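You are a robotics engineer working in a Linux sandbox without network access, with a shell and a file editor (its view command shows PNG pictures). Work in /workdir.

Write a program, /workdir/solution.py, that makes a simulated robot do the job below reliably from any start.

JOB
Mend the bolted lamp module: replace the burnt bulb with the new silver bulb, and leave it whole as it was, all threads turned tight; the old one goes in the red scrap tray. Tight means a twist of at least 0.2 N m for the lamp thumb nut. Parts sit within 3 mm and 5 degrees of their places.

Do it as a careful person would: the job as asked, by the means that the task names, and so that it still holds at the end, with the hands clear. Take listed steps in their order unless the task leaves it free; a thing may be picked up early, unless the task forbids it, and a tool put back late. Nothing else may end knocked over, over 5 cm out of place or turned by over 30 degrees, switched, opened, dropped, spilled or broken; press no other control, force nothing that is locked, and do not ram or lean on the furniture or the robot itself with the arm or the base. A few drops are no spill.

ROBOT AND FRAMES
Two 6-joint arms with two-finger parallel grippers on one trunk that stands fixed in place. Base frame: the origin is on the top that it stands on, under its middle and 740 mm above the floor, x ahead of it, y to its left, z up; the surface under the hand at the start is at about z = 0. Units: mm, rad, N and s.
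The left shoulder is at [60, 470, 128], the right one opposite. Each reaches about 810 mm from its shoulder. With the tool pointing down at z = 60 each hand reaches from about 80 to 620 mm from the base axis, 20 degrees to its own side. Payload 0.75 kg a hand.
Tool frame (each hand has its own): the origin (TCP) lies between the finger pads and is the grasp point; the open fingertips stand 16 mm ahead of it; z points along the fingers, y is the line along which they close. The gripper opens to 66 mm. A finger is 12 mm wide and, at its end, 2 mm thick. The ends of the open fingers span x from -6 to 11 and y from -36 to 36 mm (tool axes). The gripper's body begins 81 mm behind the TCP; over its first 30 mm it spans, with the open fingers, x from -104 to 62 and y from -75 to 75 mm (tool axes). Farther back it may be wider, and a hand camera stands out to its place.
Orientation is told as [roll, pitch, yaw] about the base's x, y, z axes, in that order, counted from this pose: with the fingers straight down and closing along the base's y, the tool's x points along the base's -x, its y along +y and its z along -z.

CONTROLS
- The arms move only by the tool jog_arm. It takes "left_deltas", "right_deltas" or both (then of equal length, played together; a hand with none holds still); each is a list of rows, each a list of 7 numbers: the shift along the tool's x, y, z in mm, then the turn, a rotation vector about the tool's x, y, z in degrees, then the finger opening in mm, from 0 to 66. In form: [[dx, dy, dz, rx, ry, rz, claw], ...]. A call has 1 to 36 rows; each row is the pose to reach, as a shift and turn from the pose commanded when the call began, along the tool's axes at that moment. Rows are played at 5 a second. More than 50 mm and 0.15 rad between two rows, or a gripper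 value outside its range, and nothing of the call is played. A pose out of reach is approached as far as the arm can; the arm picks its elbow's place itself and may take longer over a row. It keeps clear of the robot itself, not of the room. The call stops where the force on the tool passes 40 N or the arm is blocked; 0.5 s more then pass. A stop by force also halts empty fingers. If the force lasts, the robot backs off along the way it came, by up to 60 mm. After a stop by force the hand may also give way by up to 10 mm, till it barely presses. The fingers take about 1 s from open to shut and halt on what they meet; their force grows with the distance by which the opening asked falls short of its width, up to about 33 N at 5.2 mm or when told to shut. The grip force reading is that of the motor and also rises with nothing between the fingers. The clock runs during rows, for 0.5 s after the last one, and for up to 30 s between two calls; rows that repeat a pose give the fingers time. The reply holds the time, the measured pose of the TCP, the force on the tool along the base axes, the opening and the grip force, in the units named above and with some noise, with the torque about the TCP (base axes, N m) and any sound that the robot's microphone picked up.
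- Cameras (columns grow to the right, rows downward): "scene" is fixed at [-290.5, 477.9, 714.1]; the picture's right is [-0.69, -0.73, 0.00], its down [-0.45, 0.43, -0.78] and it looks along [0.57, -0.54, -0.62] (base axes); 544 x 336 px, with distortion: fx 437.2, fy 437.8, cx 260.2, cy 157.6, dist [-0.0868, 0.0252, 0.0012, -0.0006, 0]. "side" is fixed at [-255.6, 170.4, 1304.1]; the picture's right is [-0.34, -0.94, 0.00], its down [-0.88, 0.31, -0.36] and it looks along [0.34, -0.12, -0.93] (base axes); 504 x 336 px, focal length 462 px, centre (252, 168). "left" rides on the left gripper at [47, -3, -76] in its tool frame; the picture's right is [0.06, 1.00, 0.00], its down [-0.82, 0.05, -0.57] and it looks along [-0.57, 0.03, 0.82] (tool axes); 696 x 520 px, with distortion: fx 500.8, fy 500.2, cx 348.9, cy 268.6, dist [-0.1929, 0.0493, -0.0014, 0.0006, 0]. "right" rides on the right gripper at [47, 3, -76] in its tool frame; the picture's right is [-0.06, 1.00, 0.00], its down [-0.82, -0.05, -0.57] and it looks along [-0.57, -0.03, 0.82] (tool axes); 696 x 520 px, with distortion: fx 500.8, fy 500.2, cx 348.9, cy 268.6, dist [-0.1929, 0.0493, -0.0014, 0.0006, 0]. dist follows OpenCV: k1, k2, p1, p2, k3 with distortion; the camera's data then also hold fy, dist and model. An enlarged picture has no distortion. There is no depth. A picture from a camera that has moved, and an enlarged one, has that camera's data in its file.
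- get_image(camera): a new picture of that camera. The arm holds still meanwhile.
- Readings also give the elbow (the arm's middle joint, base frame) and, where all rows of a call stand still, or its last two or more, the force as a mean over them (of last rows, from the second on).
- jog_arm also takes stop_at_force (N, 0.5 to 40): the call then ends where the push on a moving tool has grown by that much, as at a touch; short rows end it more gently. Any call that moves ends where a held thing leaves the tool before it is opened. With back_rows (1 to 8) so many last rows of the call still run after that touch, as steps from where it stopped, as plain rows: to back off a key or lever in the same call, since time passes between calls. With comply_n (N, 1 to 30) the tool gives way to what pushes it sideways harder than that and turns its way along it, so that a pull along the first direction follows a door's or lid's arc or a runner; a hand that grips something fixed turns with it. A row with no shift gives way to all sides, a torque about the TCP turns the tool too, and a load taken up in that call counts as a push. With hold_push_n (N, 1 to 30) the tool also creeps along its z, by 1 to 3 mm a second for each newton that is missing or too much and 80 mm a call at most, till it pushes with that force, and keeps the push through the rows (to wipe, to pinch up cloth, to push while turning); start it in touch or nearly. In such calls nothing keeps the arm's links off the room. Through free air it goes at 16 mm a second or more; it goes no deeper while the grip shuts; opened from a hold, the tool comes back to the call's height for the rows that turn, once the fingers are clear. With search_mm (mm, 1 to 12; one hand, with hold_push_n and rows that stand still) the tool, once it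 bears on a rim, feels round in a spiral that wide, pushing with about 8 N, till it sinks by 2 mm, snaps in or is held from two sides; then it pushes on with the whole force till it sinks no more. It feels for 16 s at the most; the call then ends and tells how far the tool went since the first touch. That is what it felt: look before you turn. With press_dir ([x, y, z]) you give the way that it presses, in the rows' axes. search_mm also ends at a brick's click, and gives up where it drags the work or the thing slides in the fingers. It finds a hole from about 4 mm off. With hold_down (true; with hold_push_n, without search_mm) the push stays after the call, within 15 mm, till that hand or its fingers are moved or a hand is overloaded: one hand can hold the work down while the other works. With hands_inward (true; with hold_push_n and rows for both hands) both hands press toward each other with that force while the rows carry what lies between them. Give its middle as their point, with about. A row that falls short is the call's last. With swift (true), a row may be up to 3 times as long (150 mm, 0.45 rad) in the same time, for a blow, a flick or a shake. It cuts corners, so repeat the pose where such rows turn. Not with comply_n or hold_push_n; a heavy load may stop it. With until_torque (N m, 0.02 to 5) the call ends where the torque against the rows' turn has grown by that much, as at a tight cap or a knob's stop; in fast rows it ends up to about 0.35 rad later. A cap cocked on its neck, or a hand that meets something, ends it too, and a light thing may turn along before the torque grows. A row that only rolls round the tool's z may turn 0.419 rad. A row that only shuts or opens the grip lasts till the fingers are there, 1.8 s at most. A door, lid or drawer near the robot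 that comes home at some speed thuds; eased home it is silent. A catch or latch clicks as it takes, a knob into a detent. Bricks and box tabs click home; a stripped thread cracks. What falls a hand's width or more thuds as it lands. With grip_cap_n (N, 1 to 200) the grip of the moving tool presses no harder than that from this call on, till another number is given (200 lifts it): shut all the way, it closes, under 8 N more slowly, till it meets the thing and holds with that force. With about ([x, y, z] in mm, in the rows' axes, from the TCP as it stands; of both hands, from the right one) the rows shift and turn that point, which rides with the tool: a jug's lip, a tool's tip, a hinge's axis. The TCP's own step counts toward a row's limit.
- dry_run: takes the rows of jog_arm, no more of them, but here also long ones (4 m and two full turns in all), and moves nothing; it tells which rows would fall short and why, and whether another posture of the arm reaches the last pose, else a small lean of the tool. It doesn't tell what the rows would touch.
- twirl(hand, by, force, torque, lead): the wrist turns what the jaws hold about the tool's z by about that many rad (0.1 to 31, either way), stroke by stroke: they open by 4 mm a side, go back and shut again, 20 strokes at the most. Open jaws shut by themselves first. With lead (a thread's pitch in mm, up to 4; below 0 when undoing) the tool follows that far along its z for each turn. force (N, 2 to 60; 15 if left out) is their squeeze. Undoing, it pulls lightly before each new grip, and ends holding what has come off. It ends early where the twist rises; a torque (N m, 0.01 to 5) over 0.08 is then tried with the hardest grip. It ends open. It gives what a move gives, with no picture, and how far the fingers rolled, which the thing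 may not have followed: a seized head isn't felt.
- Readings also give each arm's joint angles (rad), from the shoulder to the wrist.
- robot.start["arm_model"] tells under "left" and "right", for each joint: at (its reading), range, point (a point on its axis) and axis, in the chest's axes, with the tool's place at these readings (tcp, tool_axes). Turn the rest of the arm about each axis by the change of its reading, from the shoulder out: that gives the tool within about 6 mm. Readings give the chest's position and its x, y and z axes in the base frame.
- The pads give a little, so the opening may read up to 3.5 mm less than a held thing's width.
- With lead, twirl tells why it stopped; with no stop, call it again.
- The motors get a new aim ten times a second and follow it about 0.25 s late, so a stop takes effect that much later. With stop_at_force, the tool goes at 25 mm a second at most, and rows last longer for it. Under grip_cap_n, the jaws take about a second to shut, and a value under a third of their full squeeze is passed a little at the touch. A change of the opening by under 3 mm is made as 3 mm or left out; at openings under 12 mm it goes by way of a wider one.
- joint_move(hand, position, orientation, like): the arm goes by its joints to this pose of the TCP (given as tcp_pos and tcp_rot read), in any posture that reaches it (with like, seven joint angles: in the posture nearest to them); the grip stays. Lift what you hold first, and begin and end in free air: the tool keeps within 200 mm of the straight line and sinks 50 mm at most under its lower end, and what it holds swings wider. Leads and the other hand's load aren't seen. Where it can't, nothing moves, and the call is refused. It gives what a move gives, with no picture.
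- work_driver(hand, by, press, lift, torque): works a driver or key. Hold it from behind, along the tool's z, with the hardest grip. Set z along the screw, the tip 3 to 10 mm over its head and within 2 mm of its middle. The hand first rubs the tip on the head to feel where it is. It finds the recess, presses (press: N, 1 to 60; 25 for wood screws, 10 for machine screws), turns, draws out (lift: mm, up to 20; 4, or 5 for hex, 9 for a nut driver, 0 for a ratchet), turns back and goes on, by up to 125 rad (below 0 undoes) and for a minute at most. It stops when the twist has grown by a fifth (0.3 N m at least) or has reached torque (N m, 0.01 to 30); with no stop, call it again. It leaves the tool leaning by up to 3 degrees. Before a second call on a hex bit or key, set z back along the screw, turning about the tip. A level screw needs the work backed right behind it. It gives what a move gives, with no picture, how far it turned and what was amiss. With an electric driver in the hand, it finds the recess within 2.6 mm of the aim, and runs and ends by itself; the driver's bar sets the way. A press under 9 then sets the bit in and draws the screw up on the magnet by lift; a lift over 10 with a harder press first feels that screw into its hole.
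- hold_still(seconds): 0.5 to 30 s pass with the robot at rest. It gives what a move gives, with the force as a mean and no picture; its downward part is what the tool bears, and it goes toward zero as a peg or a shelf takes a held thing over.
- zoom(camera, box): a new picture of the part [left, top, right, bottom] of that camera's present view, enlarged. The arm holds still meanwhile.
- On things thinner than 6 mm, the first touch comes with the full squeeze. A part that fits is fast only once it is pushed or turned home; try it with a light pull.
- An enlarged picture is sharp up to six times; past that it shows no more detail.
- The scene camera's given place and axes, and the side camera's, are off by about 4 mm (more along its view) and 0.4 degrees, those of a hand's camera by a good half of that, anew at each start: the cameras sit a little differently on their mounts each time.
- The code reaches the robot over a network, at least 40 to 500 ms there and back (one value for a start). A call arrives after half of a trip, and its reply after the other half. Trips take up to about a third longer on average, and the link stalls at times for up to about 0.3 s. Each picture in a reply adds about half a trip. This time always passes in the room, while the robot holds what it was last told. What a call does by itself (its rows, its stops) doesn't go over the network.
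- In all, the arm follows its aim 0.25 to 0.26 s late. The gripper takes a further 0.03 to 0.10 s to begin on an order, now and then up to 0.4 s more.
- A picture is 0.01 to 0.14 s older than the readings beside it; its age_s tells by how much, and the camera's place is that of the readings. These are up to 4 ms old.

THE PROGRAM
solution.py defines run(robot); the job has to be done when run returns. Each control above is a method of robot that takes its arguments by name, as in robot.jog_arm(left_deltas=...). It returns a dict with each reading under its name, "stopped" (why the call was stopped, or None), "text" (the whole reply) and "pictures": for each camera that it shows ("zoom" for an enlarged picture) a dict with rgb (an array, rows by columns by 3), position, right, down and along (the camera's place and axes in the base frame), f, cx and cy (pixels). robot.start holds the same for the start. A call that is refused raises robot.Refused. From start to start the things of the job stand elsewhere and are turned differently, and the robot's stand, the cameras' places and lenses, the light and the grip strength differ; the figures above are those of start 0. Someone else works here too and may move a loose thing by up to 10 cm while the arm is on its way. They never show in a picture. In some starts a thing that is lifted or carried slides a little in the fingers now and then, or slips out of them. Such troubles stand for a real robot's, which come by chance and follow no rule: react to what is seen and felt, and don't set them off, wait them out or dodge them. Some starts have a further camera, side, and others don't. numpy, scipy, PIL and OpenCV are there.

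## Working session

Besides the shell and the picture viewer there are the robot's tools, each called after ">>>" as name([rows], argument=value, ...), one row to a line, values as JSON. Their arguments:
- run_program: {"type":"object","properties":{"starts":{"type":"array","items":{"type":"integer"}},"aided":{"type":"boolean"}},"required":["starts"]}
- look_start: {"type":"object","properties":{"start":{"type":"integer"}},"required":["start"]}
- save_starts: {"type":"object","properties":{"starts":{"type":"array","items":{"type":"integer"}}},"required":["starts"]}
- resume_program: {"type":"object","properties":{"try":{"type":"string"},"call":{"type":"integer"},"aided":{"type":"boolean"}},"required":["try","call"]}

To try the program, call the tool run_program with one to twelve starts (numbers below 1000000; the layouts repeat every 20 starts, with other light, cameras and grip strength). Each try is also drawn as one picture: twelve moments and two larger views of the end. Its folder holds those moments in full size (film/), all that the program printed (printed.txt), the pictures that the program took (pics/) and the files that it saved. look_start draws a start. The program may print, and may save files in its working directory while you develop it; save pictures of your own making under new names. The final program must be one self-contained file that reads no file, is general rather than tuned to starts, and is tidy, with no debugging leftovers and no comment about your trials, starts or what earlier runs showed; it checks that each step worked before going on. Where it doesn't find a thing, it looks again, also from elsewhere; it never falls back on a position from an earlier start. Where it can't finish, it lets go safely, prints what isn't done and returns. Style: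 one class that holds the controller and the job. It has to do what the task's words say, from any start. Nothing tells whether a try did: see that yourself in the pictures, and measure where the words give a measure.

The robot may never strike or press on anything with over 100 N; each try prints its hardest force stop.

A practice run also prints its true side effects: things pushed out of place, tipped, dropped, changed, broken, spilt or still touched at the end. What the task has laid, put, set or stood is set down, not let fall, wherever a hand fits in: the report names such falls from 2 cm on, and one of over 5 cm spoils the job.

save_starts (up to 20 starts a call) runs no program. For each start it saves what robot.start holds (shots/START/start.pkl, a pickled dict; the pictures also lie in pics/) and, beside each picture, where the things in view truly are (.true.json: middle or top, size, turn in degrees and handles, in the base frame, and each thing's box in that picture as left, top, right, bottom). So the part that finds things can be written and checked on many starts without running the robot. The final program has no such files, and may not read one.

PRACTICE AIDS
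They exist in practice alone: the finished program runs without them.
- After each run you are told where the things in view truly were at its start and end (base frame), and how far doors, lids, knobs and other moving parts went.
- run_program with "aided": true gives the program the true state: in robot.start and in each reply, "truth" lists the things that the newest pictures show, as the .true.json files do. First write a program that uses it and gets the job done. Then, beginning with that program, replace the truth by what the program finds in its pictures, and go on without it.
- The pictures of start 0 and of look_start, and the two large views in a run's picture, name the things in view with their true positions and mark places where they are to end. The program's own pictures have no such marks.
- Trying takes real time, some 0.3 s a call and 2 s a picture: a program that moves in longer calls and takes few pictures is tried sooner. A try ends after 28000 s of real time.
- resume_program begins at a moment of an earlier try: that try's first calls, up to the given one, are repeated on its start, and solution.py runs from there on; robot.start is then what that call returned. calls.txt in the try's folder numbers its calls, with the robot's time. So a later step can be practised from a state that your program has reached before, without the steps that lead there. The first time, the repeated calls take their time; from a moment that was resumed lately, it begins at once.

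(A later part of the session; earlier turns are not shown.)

View /workdir/view/scene0.png

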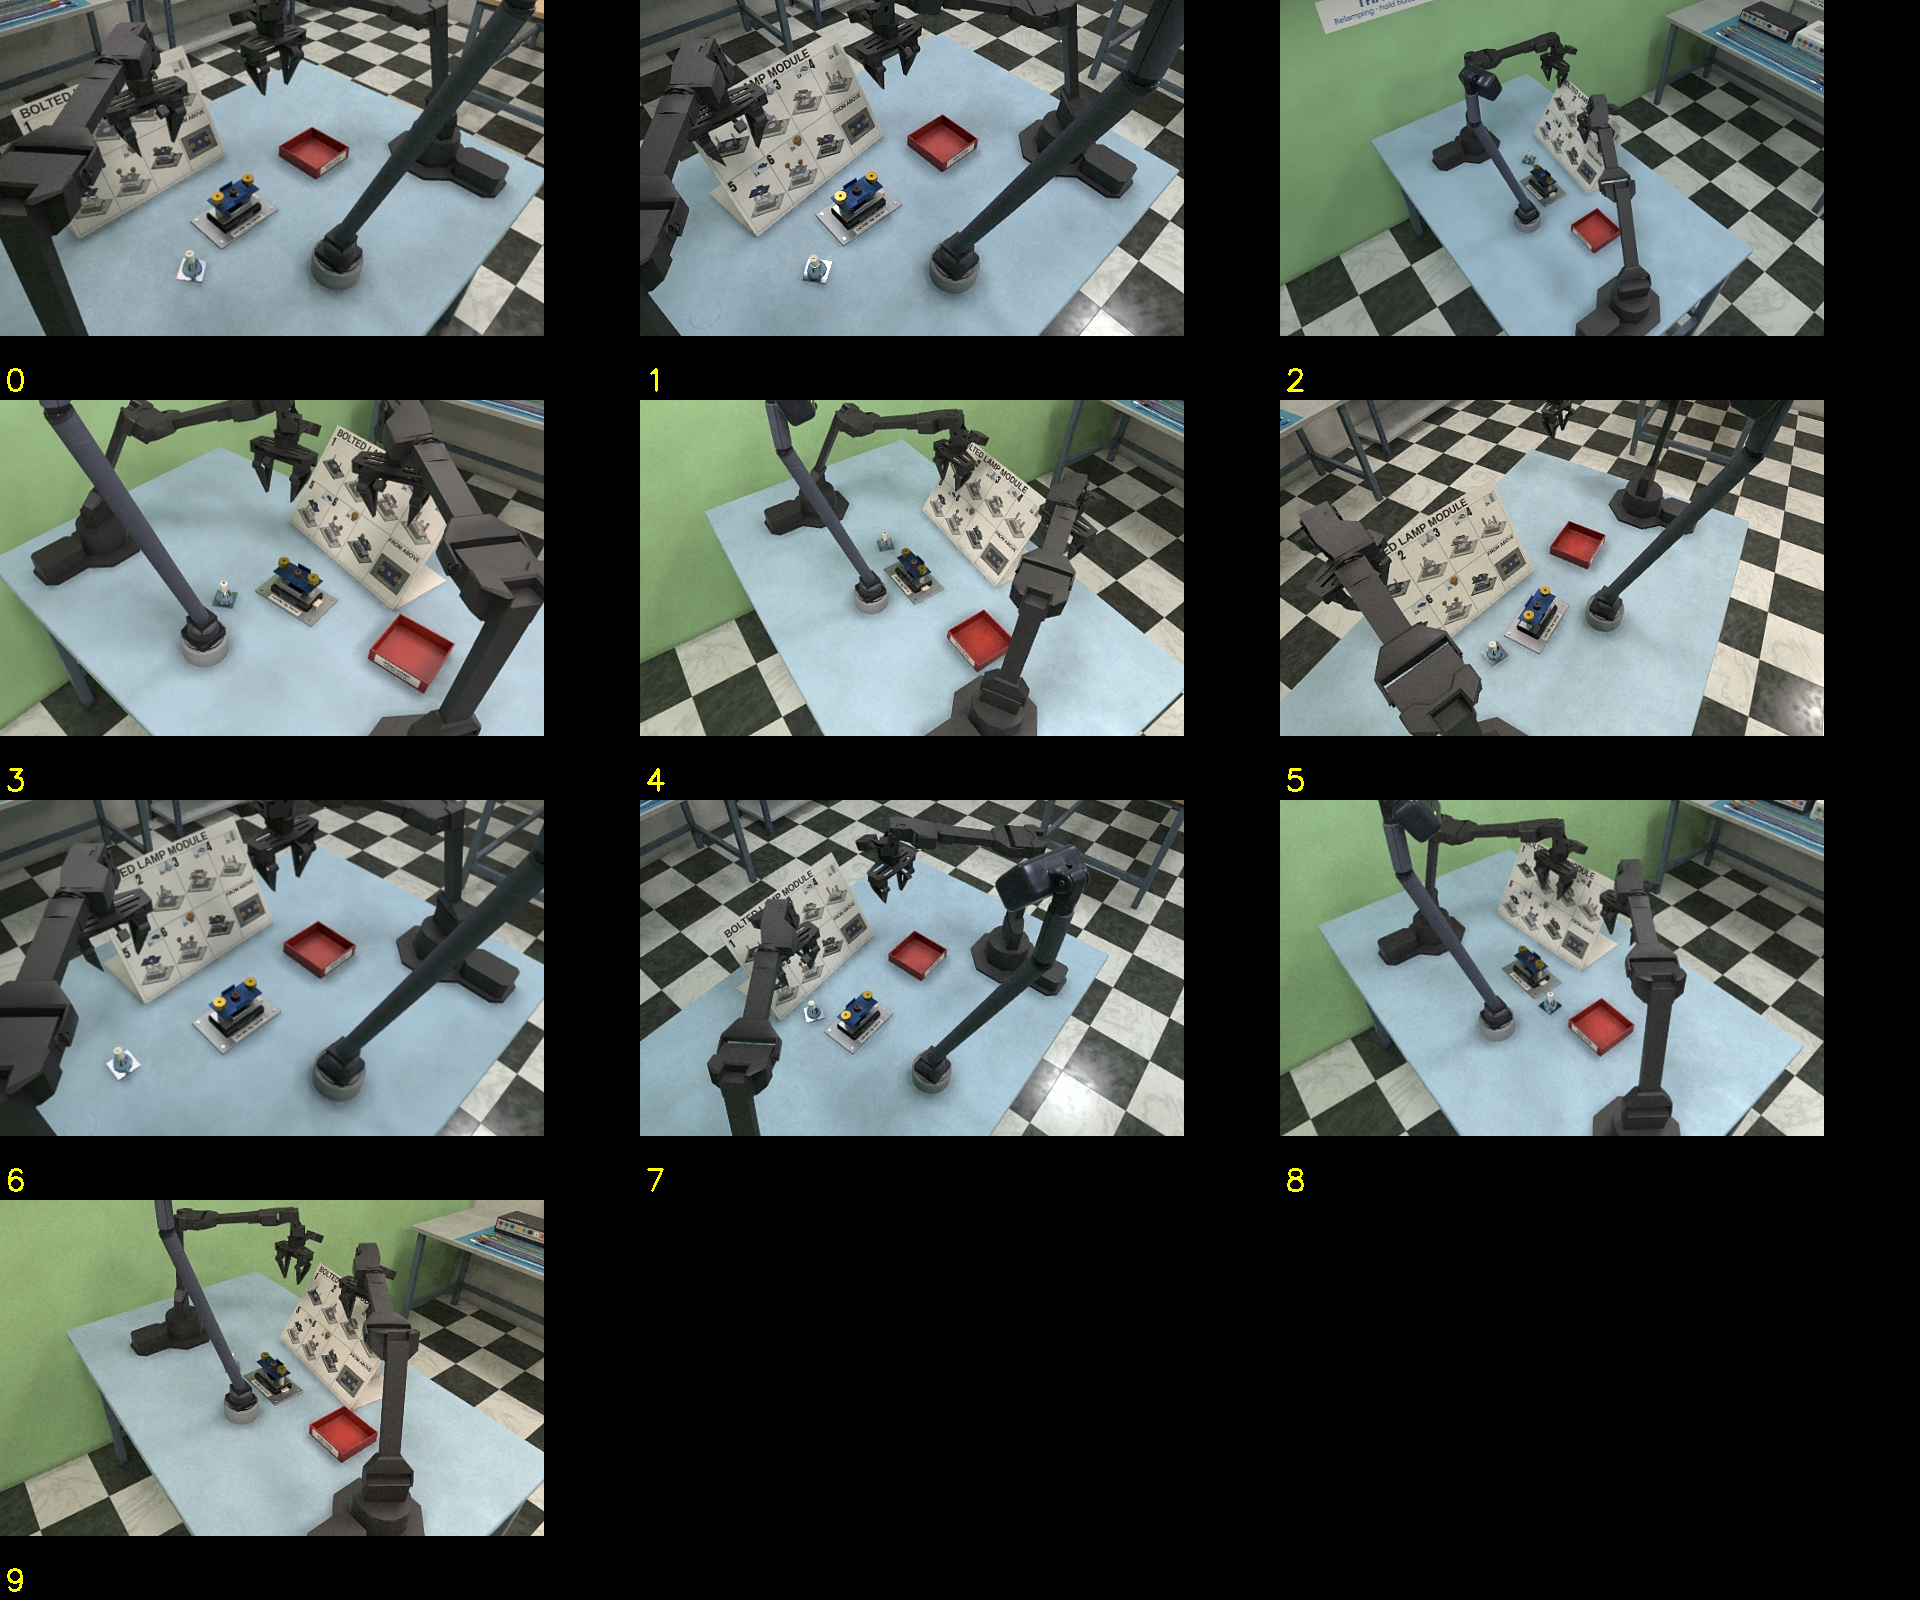

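View /workdir/view/scene1.png

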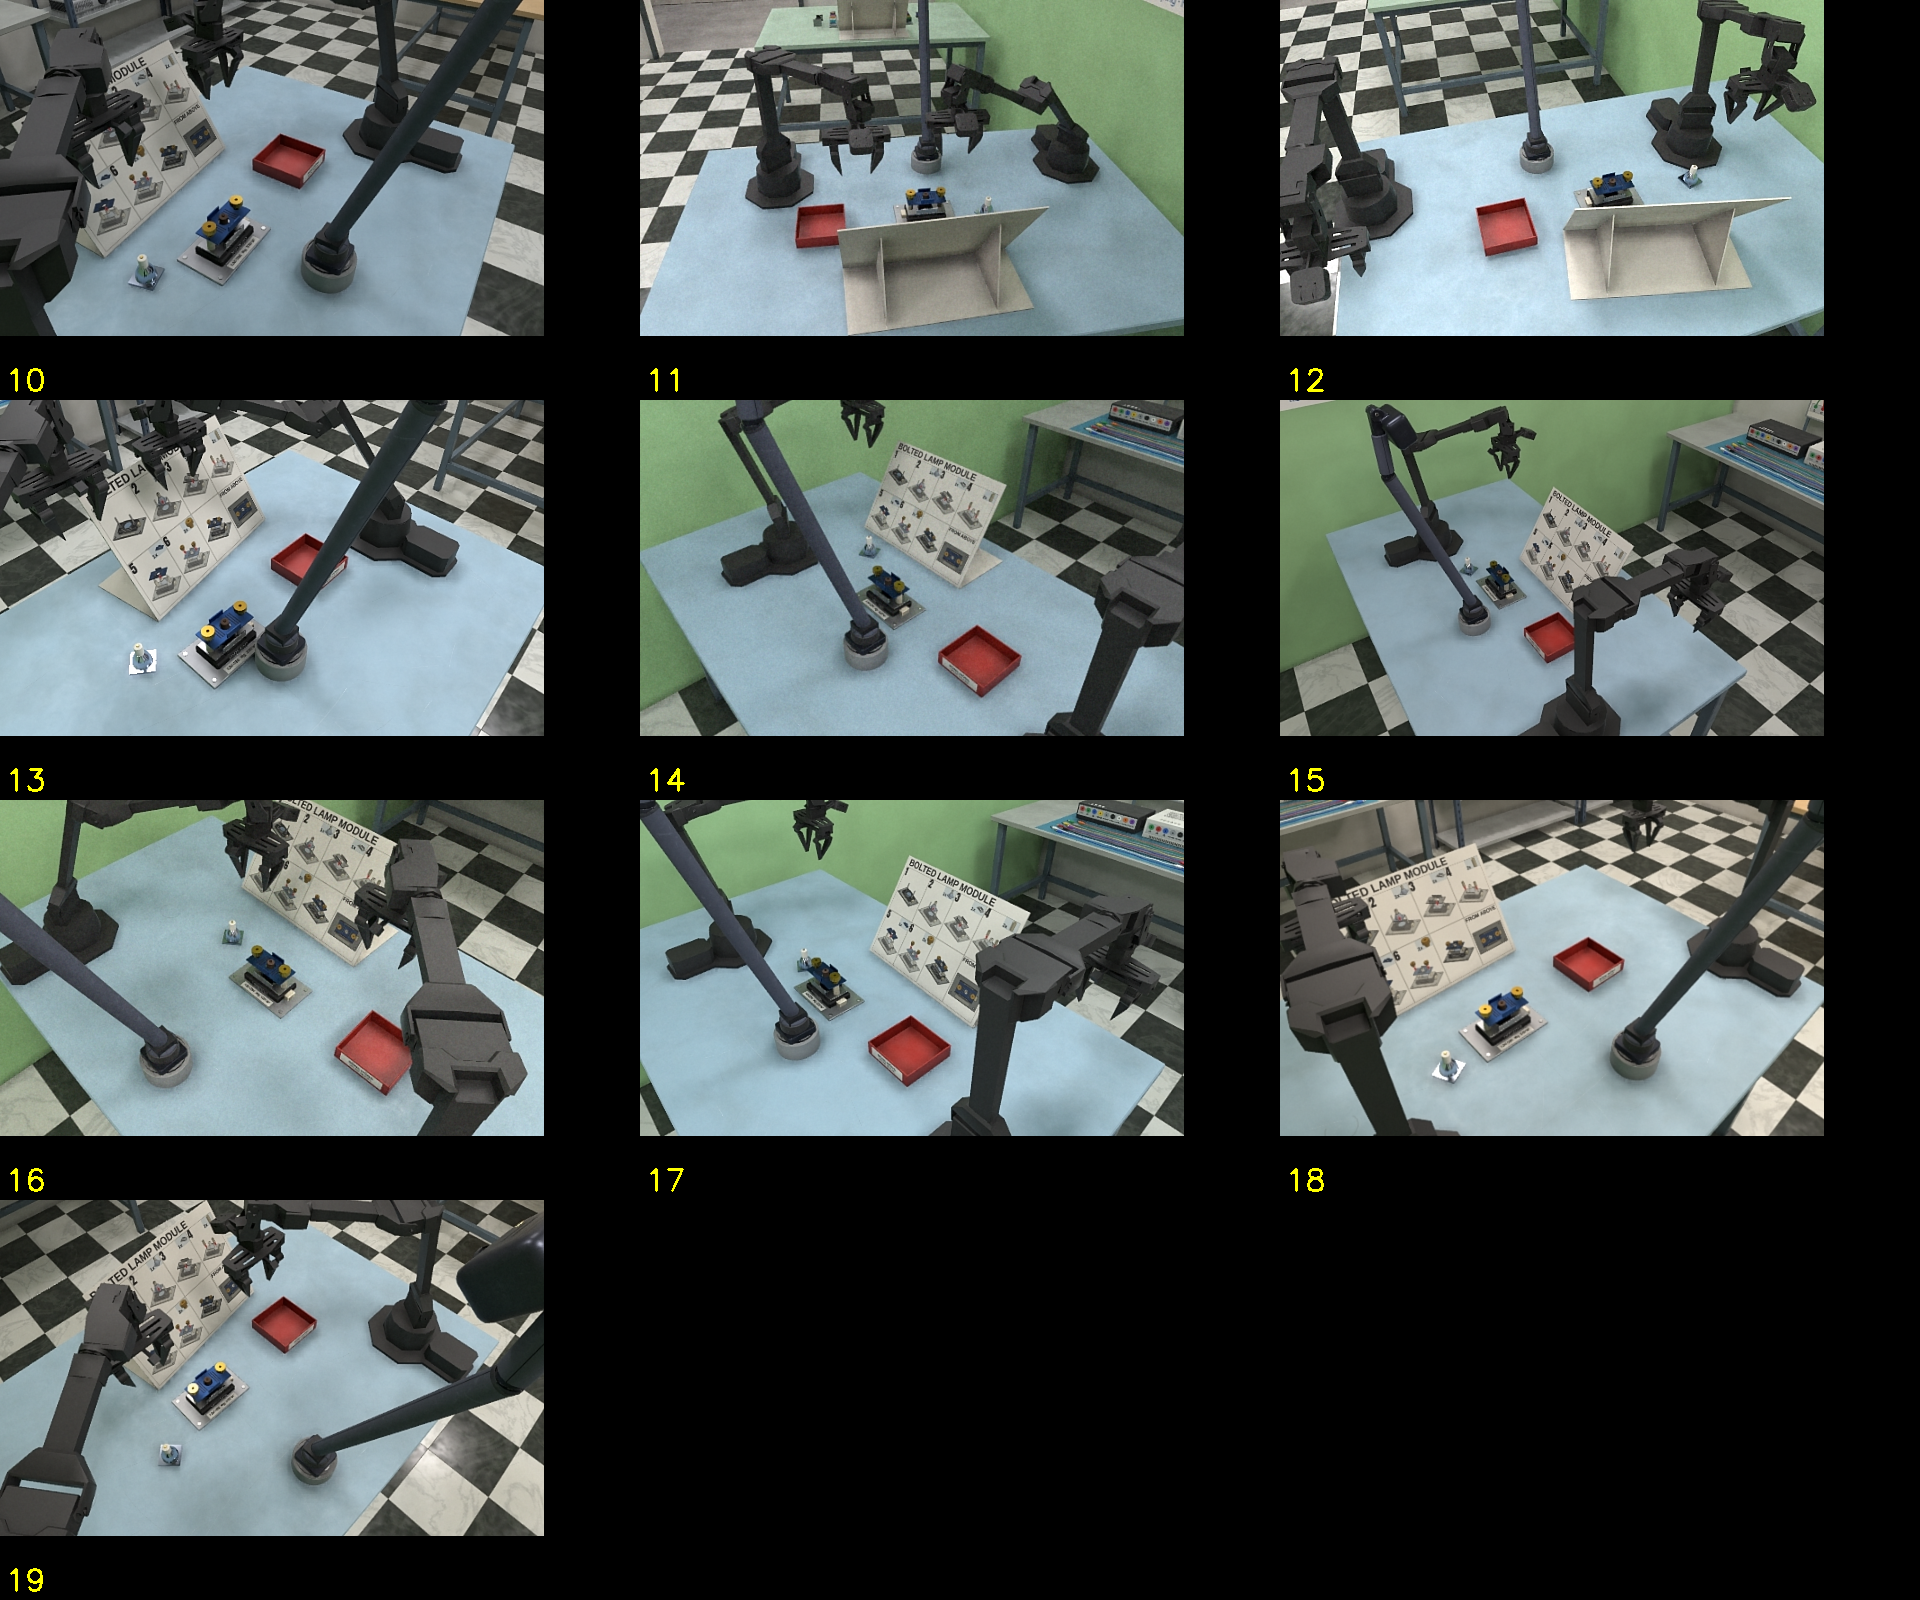

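```bash
cd /workdir; cat > solution.py <<'EOF'
import numpy as np
def run(robot):
    print([m for m in dir(robot) if not m.startswith('_')])
    for cam, box in [('scene',[0,0,160,100]),('scene',[230,150,310,215]),('scene',[280,200,350,260]),('scene',[240,70,340,200]),('scene',[400,0,544,100])]:
        r = robot.zoom(camera=cam, box=box)
        print(r['text'])
        print({k:(v.shape if k=='rgb' else v) for k,v in r['pictures']['zoom'].items()})
EOF
```

```text
(no output)
```

>>> run_program(starts=[2])

```text
start 2: the program ran to its end; ended at 2 s after 5 calls; force stops 0; side effects: none; picture: runs/002_start2/film.png
truly, at the start (base frame, mm): new silver bulb middle [197.0, 258.0, 28.0], turned -145.0 degrees; bulb clamp middle [150.0, 100.0, 39.0], turned -90.0 degrees; heat shield middle [150.0, 100.0, 72.0], turned -90.0 degrees; lamp thumb nut middle [150.0, 142.0, 79.0], turned -90.0 degrees; lamp thumb nut middle [150.0, 58.0, 79.0], turned -90.0 degrees; burnt bulb middle [150.0, 100.0, 52.0], turned -90.0 degrees; red scrap tray top [170.0, -190.0, 4.0], turned -90.0 degrees; lamp module leaflet middle [387.0, 164.0, 133.0], turned -96.0 degrees; red scrap tray middle [170.0, -190.0, 18.0], turned -90.0 degrees
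truly, at the end (base frame, mm): new silver bulb middle [197.0, 258.0, 28.0], turned -145.0 degrees; bulb clamp middle [150.0, 100.0, 39.0], turned -90.0 degrees; heat shield middle [150.0, 100.0, 72.0], turned -90.0 degrees; lamp thumb nut middle [150.0, 142.0, 79.0], turned -90.0 degrees; lamp thumb nut middle [150.0, 58.0, 79.0], turned -90.0 degrees; burnt bulb middle [150.0, 100.0, 52.0], turned -90.0 degrees; red scrap tray top [170.0, -190.0, 4.0], turned -90.0 degrees; lamp module leaflet middle [387.0, 164.0, 133.0], turned -96.0 degrees; red scrap tray middle [170.0, -190.0, 18.0], turned -90.0 degrees
['Refused', 'start']
3.13 times; it has an f, cx and cy of its own
{'position': array([-564.2, -820.2, 1330.6]), 'right': array([ 0.7883, -0.6153,  0.    ]), 'down': array([-0.4366, -0.5593, -0.7047]), 'along': array([ 0.4336,  0.5555, -0.7095]), 'f': 1370.6, 'cx': 853.9, 'cy': 514.1, 'age_s': 0.094, 'rgb': (333, 544, 3)}
5.12 times; it has an f, cx and cy of its own
{'position': array([-564.2, -820.2, 1330.6]), 'right': array([ 0.7883, -0.6153,  0.    ]), 'down': array([-0.4366, -0.5593, -0.7047]), 'along': array([ 0.4336,  0.5555, -0.7095]), 'f': 2238.6, 'cx': 221.5, 'cy': 38.7, 'age_s': 0.059, 'rgb': (333, 544, 3)}
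5.49 times; it has an f, cx and cy of its own
{'position': array([-564.2, -820.2, 1330.6]), 'right': array([ 0.7883, -0.6153,  0.    ]), 'down': array([-0.4366, -0.5593, -0.7047]), 'along': array([ 0.4336,  0.5555, -0.7095]), 'f': 2398.5, 'cx': -30.9, 'cy': -232.3, 'age_s': 0.091, 'rgb': (333, 544, 3)}
2.55 times; it has an f, cx and cy of its own
{'position': array([-564.2, -820.2, 1330.6]), 'right': array([ 0.7883, -0.6153,  0.    ]), 'down': array([-0.4366, -0.5593, -0.7047]), 'along': array([ 0.4336,  0.5555, -0.7095]), 'f': 1113.8, 'cx': 195.4, 'cy': 224.4, 'age_s': 0.083, 'rgb': (333, 544, 3)}
3.11 times; it has an f, cx and cy of its own
{'position': array([-564.2, -820.2, 1330.6]), 'right': array([ 0.7883, -0.6153,  0.    ]), 'down': array([-0.4366, -0.5593, -0.7047]), 'along': array([ 0.4336,  0.5555, -0.7095]), 'f': 1361.3, 'cx': -411.1, 'cy': 514.0, 'age_s': 0.074, 'rgb': (333, 544, 3)}
```

```bash
cd /workdir; ls -R runs/002_start2; cat runs/002_start2/calls.txt; cat > dev/mont.py <<'EOF'
import sys, cv2, numpy as np
def mont(paths, out, cols=3, scale=1.0, label=True):
    ims=[cv2.imread(p) if isinstance(p,str) else p for p in paths]
    ims=[cv2.resize(i,None,fx=scale,fy=scale,interpolation=cv2.INTER_AREA if scale<1 else cv2.INTER_CUBIC) for i in ims]
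    h=max(i.shape[0] for i in ims); w=max(i.shape[1] for i in ims)
    o=[]
    for p,i in zip(paths,ims):
        i=cv2.copyMakeBorder(i,0,h-i.shape[0],0,w-i.shape[1],cv2.BORDER_CONSTANT)
        if label and isinstance(p,str): cv2.putText(i,p.split('/')[-1][:-4],(4,16),0,0.5,(0,255,255),1)
        o.append(i)
    while len(o)%cols: o.append(np.zeros_like(o[0]))
    cv2.imwrite(out,np.vstack([np.hstack(o[k:k+cols]) for k in range(0,len(o),cols)]))
if __name__=='__main__':
    mont(sys.argv[4:],sys.argv[1],int(sys.argv[2]),float(sys.argv[3]))
EOF
python3 dev/mont.py view/a.png 3 1 runs/002_start2/pics/*zoom*.png
```

```text
runs/002_start2:
calls.txt
film
film.png
pics
printed.txt
solution.py

runs/002_start2/film:
00_0s.png
01_0s.png
02_0s.png
03_0s.png
04_0s.png
05_0s.png
06_2s.png
07_2s.png
08_2s.png
09_2s.png
10_2s.png
11_2s.png

runs/002_start2/pics:
000_left.json
000_left.png
000_right.json
000_right.png
000_scene.json
000_scene.png
000_side.json
000_side.png
001_zoom.json
001_zoom.png
002_zoom.json
002_zoom.png
003_zoom.json
003_zoom.png
004_zoom.json
004_zoom.png
005_zoom.json
005_zoom.png
1 0.3 s zoom
2 0.8 s zoom
3 1.3 s zoom
4 1.7 s zoom
5 2.2 s zoom
```

View /workdir/view/a.png

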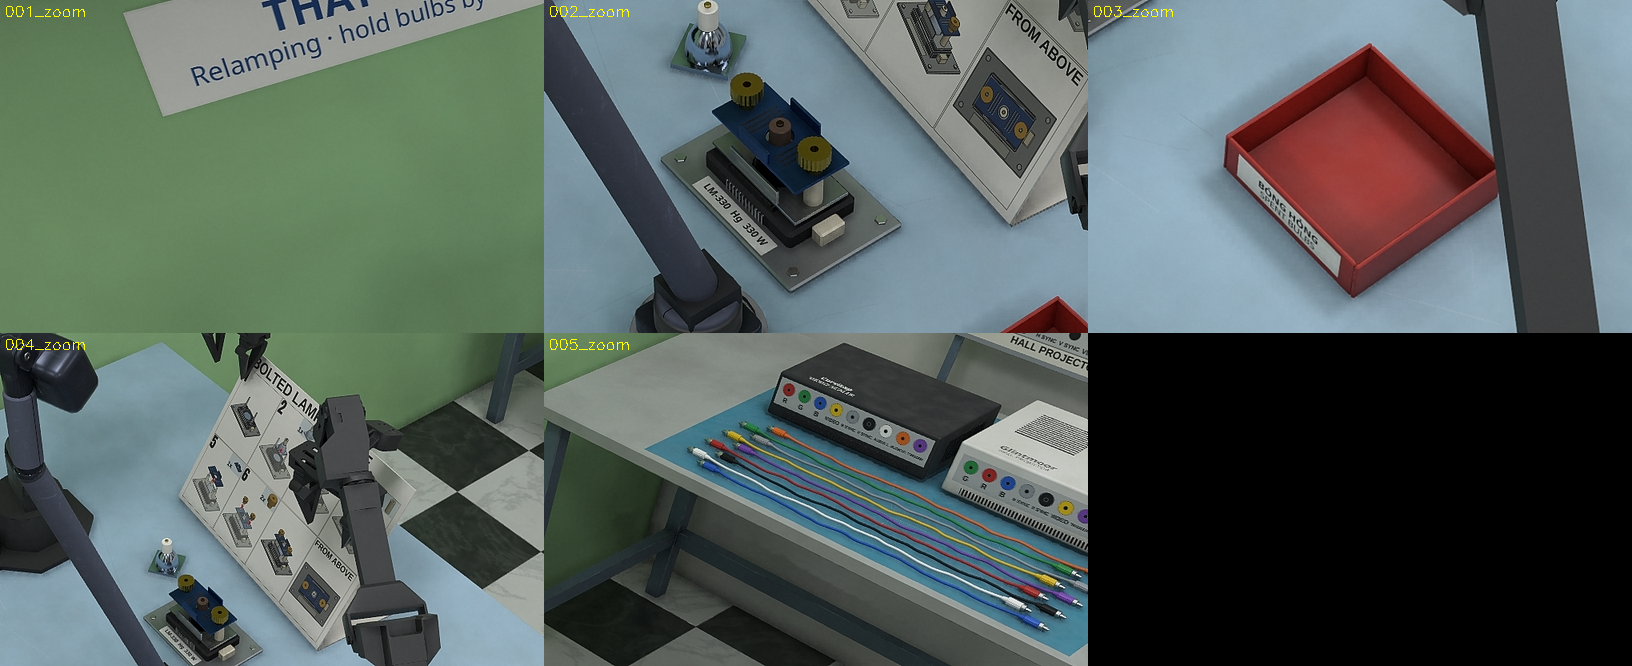

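```bash
cd /workdir; cat > dev/base.py <<'EOF'
import numpy as np, cv2, pickle, time
from scipy.spatial.transform import Rotation as Rot
np.set_printoptions(precision=2, suppress=True, linewidth=160)
R0 = np.diag([-1.0, 1.0, -1.0])
def rpy(r, p, y):
    return Rot.from_euler('xyz', [r, p, y]).as_matrix() @ R0
def rpyd(r, p, y):
    return rpy(*np.radians([r, p, y]))
class Dev:
    def __init__(s, robot):
        s.robot = robot; s.last = dict(robot.start); s.grip = {h: s.last[h+'_finger_gap'] for h in ('left','right')}
        s.log = []
    def take(s, r):
        s.last.update({k: v for k, v in r.items()})
        return r
    def pose(s, h):
        return np.array(s.last[h+'_tcp_pos'], float), rpy(*s.last[h+'_tcp_rot'])
    def rows(s, h, p, R, step=30, rstep=7, grip=None, hold=0):
        p0, Rc = s.pose(h)
        d = Rc.T @ (np.asarray(p, float) - p0)
        w = np.zeros(3) if R is None else Rot.from_matrix(Rc.T @ R).as_rotvec(degrees=True)
        n = int(max(1, np.ceil(np.linalg.norm(d)/step), np.ceil(np.linalg.norm(w)/rstep)))
        if grip is not None: s.grip[h] = grip
        rows = [[*(d*k/n), *(w*k/n), s.grip[h]] for k in range(1, n+1)]
        rows += [rows[-1]]*hold
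        return [[float(v) for v in r] for r in rows]
    def move(s, h, p, R=None, step=30, rstep=7, grip=None, hold=1, **kw):
        rows = s.rows(h, p, R, step, rstep, grip, hold)
        r = s.take(s.robot.jog_arm(**{h+'_deltas': rows}, **kw))
        if r['stopped']: print('STOP', r['stopped'])
        return r
    def show(s, h, tag=''):
        L = s.last
        print(tag, 't', L['time'], h, L[h+'_tcp_pos'], np.degrees(L[h+'_tcp_rot']), 'F', L[h+'_contact_force'], 'T', L[h+'_ft_torque'], 'gap', L[h+'_finger_gap'], L[h+'_grasp_force'], 'q', L[h+'_joint angles'])
    def pic(s, cam, box=None):
        r = s.robot.get_image(camera=cam) if box is None else s.robot.zoom(camera=cam, box=box)
        return r['pictures'][cam if box is None else 'zoom']
EOF
cat > dev/e1.py <<'EOF'
def run(robot):
    d = Dev(robot)
    h='left'
    r = d.move('right', [275,-250,279], rpyd(0,0,0)); d.show('right')
    print(r.keys(), list(r['pictures'])); print(r['text'])
    r = robot.get_image(camera='left'); print(r.keys(), r['text'])
    d.move(h, [250,135,330], rpyd(0,-25,0)); d.show(h)
    d.pic(h); 
    for box in ([100,60,400,290],[300,60,600,290],[100,260,400,490],[300,260,600,490]): d.pic(h,box)
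    d.move(h, [250,50,250], rpyd(0,0,0)); d.show(h)
    d.move(h, [190,50,160], rpyd(0,0,0)); d.show(h); d.pic(h)
    d.move(h, [250,50,130], rpyd(0,0,0)); d.show(h); d.pic(h)
    d.move(h, [250,50,130], rpyd(0,35,0)); d.show(h); d.pic(h)
    d.move(h, [250,50,160], rpyd(0,0,0)); d.show(h); 
    d.move(h, [250,110,130], rpyd(0,0,-90)); d.show(h); d.pic(h)
    d.move(h, [250,150,180], rpyd(0,0,0)); d.show(h); 
    d.move(h, [170,210,100], rpyd(0,0,0)); d.show(h); d.pic(h)
    d.move(h, [170,210,100], rpyd(0,30,0)); d.show(h); d.pic(h)
    d.move(h, [300,300,330], rpyd(0,0,0)); d.show(h); 
    d.move(h, [300,300,330], rpyd(0,-60,70)); d.show(h); d.pic(h)
EOF
cat dev/base.py dev/e1.py > solution.py
```

```text
(no output)
```

>>> run_program(starts=[0], aided=true)

```text
start 0: the program ran to its end; ended at 32 s after 26 calls; force stops 0; side effects: none; picture: runs/003_start0/film.png
truly, at the start (base frame, mm): new silver bulb middle [193.0, 210.0, 28.0], turned -50.0 degrees; bulb clamp middle [250.0, 50.0, 39.0], turned -90.0 degrees; heat shield middle [250.0, 50.0, 72.0], turned -90.0 degrees; spacer sleeve middle [250.0, 92.0, 49.0], turned -90.0 degrees; spacer sleeve middle [250.0, 8.0, 49.0], turned -90.0 degrees; lamp thumb nut middle [250.0, 92.0, 79.0], turned -90.0 degrees; lamp thumb nut middle [250.0, 8.0, 79.0], turned -90.0 degrees; burnt bulb middle [250.0, 50.0, 52.0], turned -90.0 degrees; red scrap tray top [270.0, -240.0, 4.0], turned -90.0 degrees; lamp module leaflet middle [522.0, 135.0, 133.0], turned -89.0 degrees; red scrap tray middle [270.0, -240.0, 18.0], turned -90.0 degrees
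truly, at the end (base frame, mm): new silver bulb middle [193.0, 210.0, 28.0], turned -50.0 degrees; bulb clamp middle [250.0, 50.0, 39.0], turned -90.0 degrees; heat shield middle [250.0, 50.0, 72.0], turned -90.0 degrees; spacer sleeve middle [250.0, 92.0, 49.0], turned -90.0 degrees; spacer sleeve middle [250.0, 8.0, 49.0], turned -90.0 degrees; lamp thumb nut middle [250.0, 92.0, 79.0], turned -90.0 degrees; lamp thumb nut middle [250.0, 8.0, 79.0], turned -90.0 degrees; burnt bulb middle [250.0, 50.0, 52.0], turned -90.0 degrees; red scrap tray top [270.0, -240.0, 4.0], turned -90.0 degrees; red scrap tray middle [270.0, -240.0, 18.0], turned -90.0 degrees; lamp module leaflet middle [522.0, 135.0, 133.0], turned -89.0 degrees
0, 1.66, 0.867]
left_elbow: [114.0, 407.0, 422.0]
right_tcp_pos: [276.4, -248.2, 276.6]
right_tcp_rot: [-0.005, 0.012, 0.004]
right_contact_force: [8.2, 9.2, 7.7]
right_ft_torque: [-0.32, 0.16, -0.07]
right_finger_gap: 66.0
right_grasp_force: 0.0
right_joint angles: [0.794, -0.147, 0.0, 1.574, 0.005, 1.726, 0.791]
right_elbow: [70.9, -459.1, 433.9]
right joints allow a turn about the tool's z of: [2.269, -3.84]
chest position: [0.0, -0.1, 128.0]
chest axes: [[1.0, 0.0, 0.0], [0.0, 1.0, 0.0], [0.0, 0.0, 1.0]]
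dict_keys(['stopped', 'text', 'taken', 'truth', 'pictures']) taken
 t 4.0 left [250.7, 131.3, 320.4] [  1.43 -24.58  -0.8 ] F [1.3, 0.2, -6.7] T [-0.32, 0.0, -0.17] gap 66.0 0.0 q [1.267, 0.031, 0.0, 1.285, -0.419, 1.698, 1.176]
 t 6.7 left [247.9, 53.0, 265.3] [-1.38 -1.09  0.29] F [-8.6, 17.3, -10.7] T [-0.25, -0.2, 0.02] gap 66.0 0.1 q [1.15, 0.361, 0.0, 0.949, -0.007, 1.801, 1.154]
 t 8.6 left [193.4, 48.6, 145.3] [ 1.6   0.69 -0.11] F [5.9, -16.8, 1.7] T [0.38, 0.04, -0.06] gap 66.0 0.0 q [1.262, 0.325, 0.0, 1.408, 0.003, 1.44, 1.26]
 t 10.0 left [246.6, 51.9, 144.0] [-1.43 -0.4   0.06] F [-6.2, 11.3, -1.2] T [0.35, 0.06, 0.03] gap 66.0 0.1 q [1.148, 0.342, 0.0, 1.386, 0.003, 1.389, 1.15]
 t 12.3 left [250.9, 48.2, 129.1] [-0.4  34.84 -0.11] F [-11.8, 14.9, -3.5] T [-0.19, -0.3, 0.21] gap 66.0 0.0 q [0.942, 0.62, 0.0, 1.1, 0.496, 1.777, 0.958]
 t 14.3 left [251.3, 48.5, 146.3] [ 1.6   1.2  -0.17] F [7.8, -17.0, 2.4] T [0.27, 0.23, -0.05] gap 66.0 0.1 q [1.141, 0.401, 0.0, 1.288, 0.007, 1.489, 1.136]
 t 17.8 left [249.1, 109.3, 131.5] [  0.23  -0.23 -89.67] F [6.5, -13.3, 1.9] T [0.36, 0.02, -0.03] gap 66.0 0.0 q [1.089, 0.195, 0.0, 1.642, -0.002, 1.3, -0.476]
 t 21.4 left [250.2, 150.3, 181.7] [-0.29 -0.11 -0.52] F [6.9, -11.8, 1.8] T [-0.02, 0.06, -0.01] gap 66.0 0.0 q [1.033, 0.049, 0.0, 1.669, 0.002, 1.419, 1.025]
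 t 23.3 left [170.8, 209.2, 102.8] [ 0.   -0.11  0.11] F [5.4, -10.4, -0.2] T [0.27, 0.24, 0.0] gap 66.0 0.0 q [1.169, -0.154, 0.0, 2.176, -0.002, 1.117, 1.171]
 t 25.3 left [168.4, 212.7, 103.8] [-1.49 29.11 -0.4 ] F [-7.7, 7.8, -2.8] T [-0.07, -0.39, 0.06] gap 66.0 0.2 q [0.888, 0.019, 0.0, 2.07, 0.41, 1.388, 0.742]
 t 28.3 left [301.7, 297.7, 325.7] [0.11 0.8  0.  ] F [-5.7, 1.8, -8.8] T [-0.3, -0.23, -0.04] gap 66.0 0.1 q [0.614, -0.152, 0.0, 1.412, 0.007, 1.895, 0.616]
 t 31.7 left [300.7, 301.7, 333.2] [ -0.17 -59.7   69.5 ] F [-3.6, 9.5, -5.7] T [-0.27, 0.04, -0.3] gap 66.0 0.2 q [1.072, 0.052, 0.0, 1.485, -0.93, 2.187, 1.951]
```

```bash
cd /workdir; ls runs/003_start0/pics/*.png; head -50 runs/003_start0/printed.txt | cut -c1-400; cat runs/003_start0/calls.txt
```

```text
runs/003_start0/pics/000_left.png
runs/003_start0/pics/000_right.png
runs/003_start0/pics/000_scene.png
runs/003_start0/pics/000_side.png
runs/003_start0/pics/002_left.png
runs/003_start0/pics/004_left.png
runs/003_start0/pics/005_zoom.png
runs/003_start0/pics/006_zoom.png
runs/003_start0/pics/007_zoom.png
runs/003_start0/pics/008_zoom.png
runs/003_start0/pics/012_left.png
runs/003_start0/pics/014_left.png
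runs/003_start0/pics/017_left.png
runs/003_start0/pics/021_left.png
runs/003_start0/pics/025_left.png
runs/003_start0/pics/027_left.png
runs/003_start0/pics/031_left.png
 t 2.2 right [276.4, -248.2, 276.6] [-0.29  0.69  0.23] F [8.2, 9.2, 7.7] T [-0.32, 0.16, -0.07] gap 66.0 0.0 q [0.794, -0.147, 0.0, 1.574, 0.005, 1.726, 0.791]
dict_keys(['stopped', 'text', 'time', 'left_tcp_pos', 'left_tcp_rot', 'left_contact_force', 'left_ft_torque', 'left_finger_gap', 'left_grasp_force', 'left_joint angles', 'left_elbow', 'right_tcp_pos', 'right_tcp_rot', 'right_contact_force', 'right_ft_torque', 'right_finger_gap', 'right_grasp_force', 'right_joint angles', 'right_elbow', "right joints allow a turn about the tool's z of", 'chest posi
time: 2.2
left_tcp_pos: [305.7, 179.9, 246.5]
left_tcp_rot: [0.009, 0.005, -0.002]
left_contact_force: [-2.3, 4.6, -4.5]
left_ft_torque: [-0.23, -0.12, -0.02]
left_finger_gap: 66.0
left_grasp_force: 0.0
left_joint angles: [0.869, 0.079, 0.0, 1.412, 0.0, 1.66, 0.867]
left_elbow: [114.0, 407.0, 422.0]
right_tcp_pos: [276.4, -248.2, 276.6]
right_tcp_rot: [-0.005, 0.012, 0.004]
right_contact_force: [8.2, 9.2, 7.7]
right_ft_torque: [-0.32, 0.16, -0.07]
right_finger_gap: 66.0
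right_grasp_force: 0.0
right_joint angles: [0.794, -0.147, 0.0, 1.574, 0.005, 1.726, 0.791]
right_elbow: [70.9, -459.1, 433.9]
right joints allow a turn about the tool's z of: [2.269, -3.84]
chest position: [0.0, -0.1, 128.0]
chest axes: [[1.0, 0.0, 0.0], [0.0, 1.0, 0.0], [0.0, 0.0, 1.0]]
dict_keys(['stopped', 'text', 'taken', 'truth', 'pictures']) taken
 t 4.0 left [250.7, 131.3, 320.4] [  1.43 -24.58  -0.8 ] F [1.3, 0.2, -6.7] T [-0.32, 0.0, -0.17] gap 66.0 0.0 q [1.267, 0.031, 0.0, 1.285, -0.419, 1.698, 1.176]
 t 6.7 left [247.9, 53.0, 265.3] [-1.38 -1.09  0.29] F [-8.6, 17.3, -10.7] T [-0.25, -0.2, 0.02] gap 66.0 0.1 q [1.15, 0.361, 0.0, 0.949, -0.007, 1.801, 1.154]
 t 8.6 left [193.4, 48.6, 145.3] [ 1.6   0.69 -0.11] F [5.9, -16.8, 1.7] T [0.38, 0.04, -0.06] gap 66.0 0.0 q [1.262, 0.325, 0.0, 1.408, 0.003, 1.44, 1.26]
 t 10.0 left [246.6, 51.9, 144.0] [-1.43 -0.4   0.06] F [-6.2, 11.3, -1.2] T [0.35, 0.06, 0.03] gap 66.0 0.1 q [1.148, 0.342, 0.0, 1.386, 0.003, 1.389, 1.15]
 t 12.3 left [250.9, 48.2, 129.1] [-0.4  34.84 -0.11] F [-11.8, 14.9, -3.5] T [-0.19, -0.3, 0.21] gap 66.0 0.0 q [0.942, 0.62, 0.0, 1.1, 0.496, 1.777, 0.958]
 t 14.3 left [251.3, 48.5, 146.3] [ 1.6   1.2  -0.17] F [7.8, -17.0, 2.4] T [0.27, 0.23, -0.05] gap 66.0 0.1 q [1.141, 0.401, 0.0, 1.288, 0.007, 1.489, 1.136]
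 t 17.8 left [249.1, 109.3, 131.5] [  0.23  -0.23 -89.67] F [6.5, -13.3, 1.9] T [0.36, 0.02, -0.03] gap 66.0 0.0 q [1.089, 0.195, 0.0, 1.642, -0.002, 1.3, -0.476]
 t 21.4 left [250.2, 150.3, 181.7] [-0.29 -0.11 -0.52] F [6.9, -11.8, 1.8] T [-0.02, 0.06, -0.01] gap 66.0 0.0 q [1.033, 0.049, 0.0, 1.669, 0.002, 1.419, 1.025]
 t 23.3 left [170.8, 209.2, 102.8] [ 0.   -0.11  0.11] F [5.4, -10.4, -0.2] T [0.27, 0.24, 0.0] gap 66.0 0.0 q [1.169, -0.154, 0.0, 2.176, -0.002, 1.117, 1.171]
 t 25.3 left [168.4, 212.7, 103.8] [-1.49 29.11 -0.4 ] F [-7.7, 7.8, -2.8] T [-0.07, -0.39, 0.06] gap 66.0 0.2 q [0.888, 0.019, 0.0, 2.07, 0.41, 1.388, 0.742]
 t 28.3 left [301.7, 297.7, 325.7] [0.11 0.8  0.  ] F [-5.7, 1.8, -8.8] T [-0.3, -0.23, -0.04] gap 66.0 0.1 q [0.614, -0.152, 0.0, 1.412, 0.007, 1.895, 0.616]
 t 31.7 left [300.7, 301.7, 333.2] [ -0.17 -59.7   69.5 ] F [-3.6, 9.5, -5.7] T [-0.27, 0.04, -0.3] gap 66.0 0.2 q [1.072, 0.052, 0.0, 1.485, -0.93, 2.187, 1.951]
1 2.2 s jog_arm
2 2.4 s get_image
3 4.0 s jog_arm
4 4.2 s get_image
5 4.4 s zoom
6 4.6 s zoom
7 4.8 s zoom
8 5.0 s zoom
9 6.7 s jog_arm
10 8.6 s jog_arm
11 8.7 s get_image
12 10.0 s jog_arm
13 10.1 s get_image
14 12.3 s jog_arm
15 12.4 s get_image
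16 14.3 s jog_arm
17 17.8 s jog_arm
18 17.9 s get_image
19 21.4 s jog_arm
20 23.3 s jog_arm
21 23.4 s get_image
22 25.3 s jog_arm
23 25.4 s get_image
24 28.3 s jog_arm
25 31.7 s jog_arm
26 31.8 s get_image
```

```bash
cd /workdir; P=runs/003_start0/pics; python3 - <<'EOF'
import cv2, sys
sys.path.insert(0,'dev')
from mont import mont
P='runs/003_start0/pics/'
mont([cv2.rotate(cv2.imread(P+n+'.png'),cv2.ROTATE_180) for n in ['008_zoom','007_zoom','006_zoom','005_zoom']],'view/a.png',2)
mont([P+n+'.png' for n in ['012_left','014_left','017_left','021_left','025_left','027_left']],'view/b.png',3,0.9)
EOF
```

```text
(no output)
```

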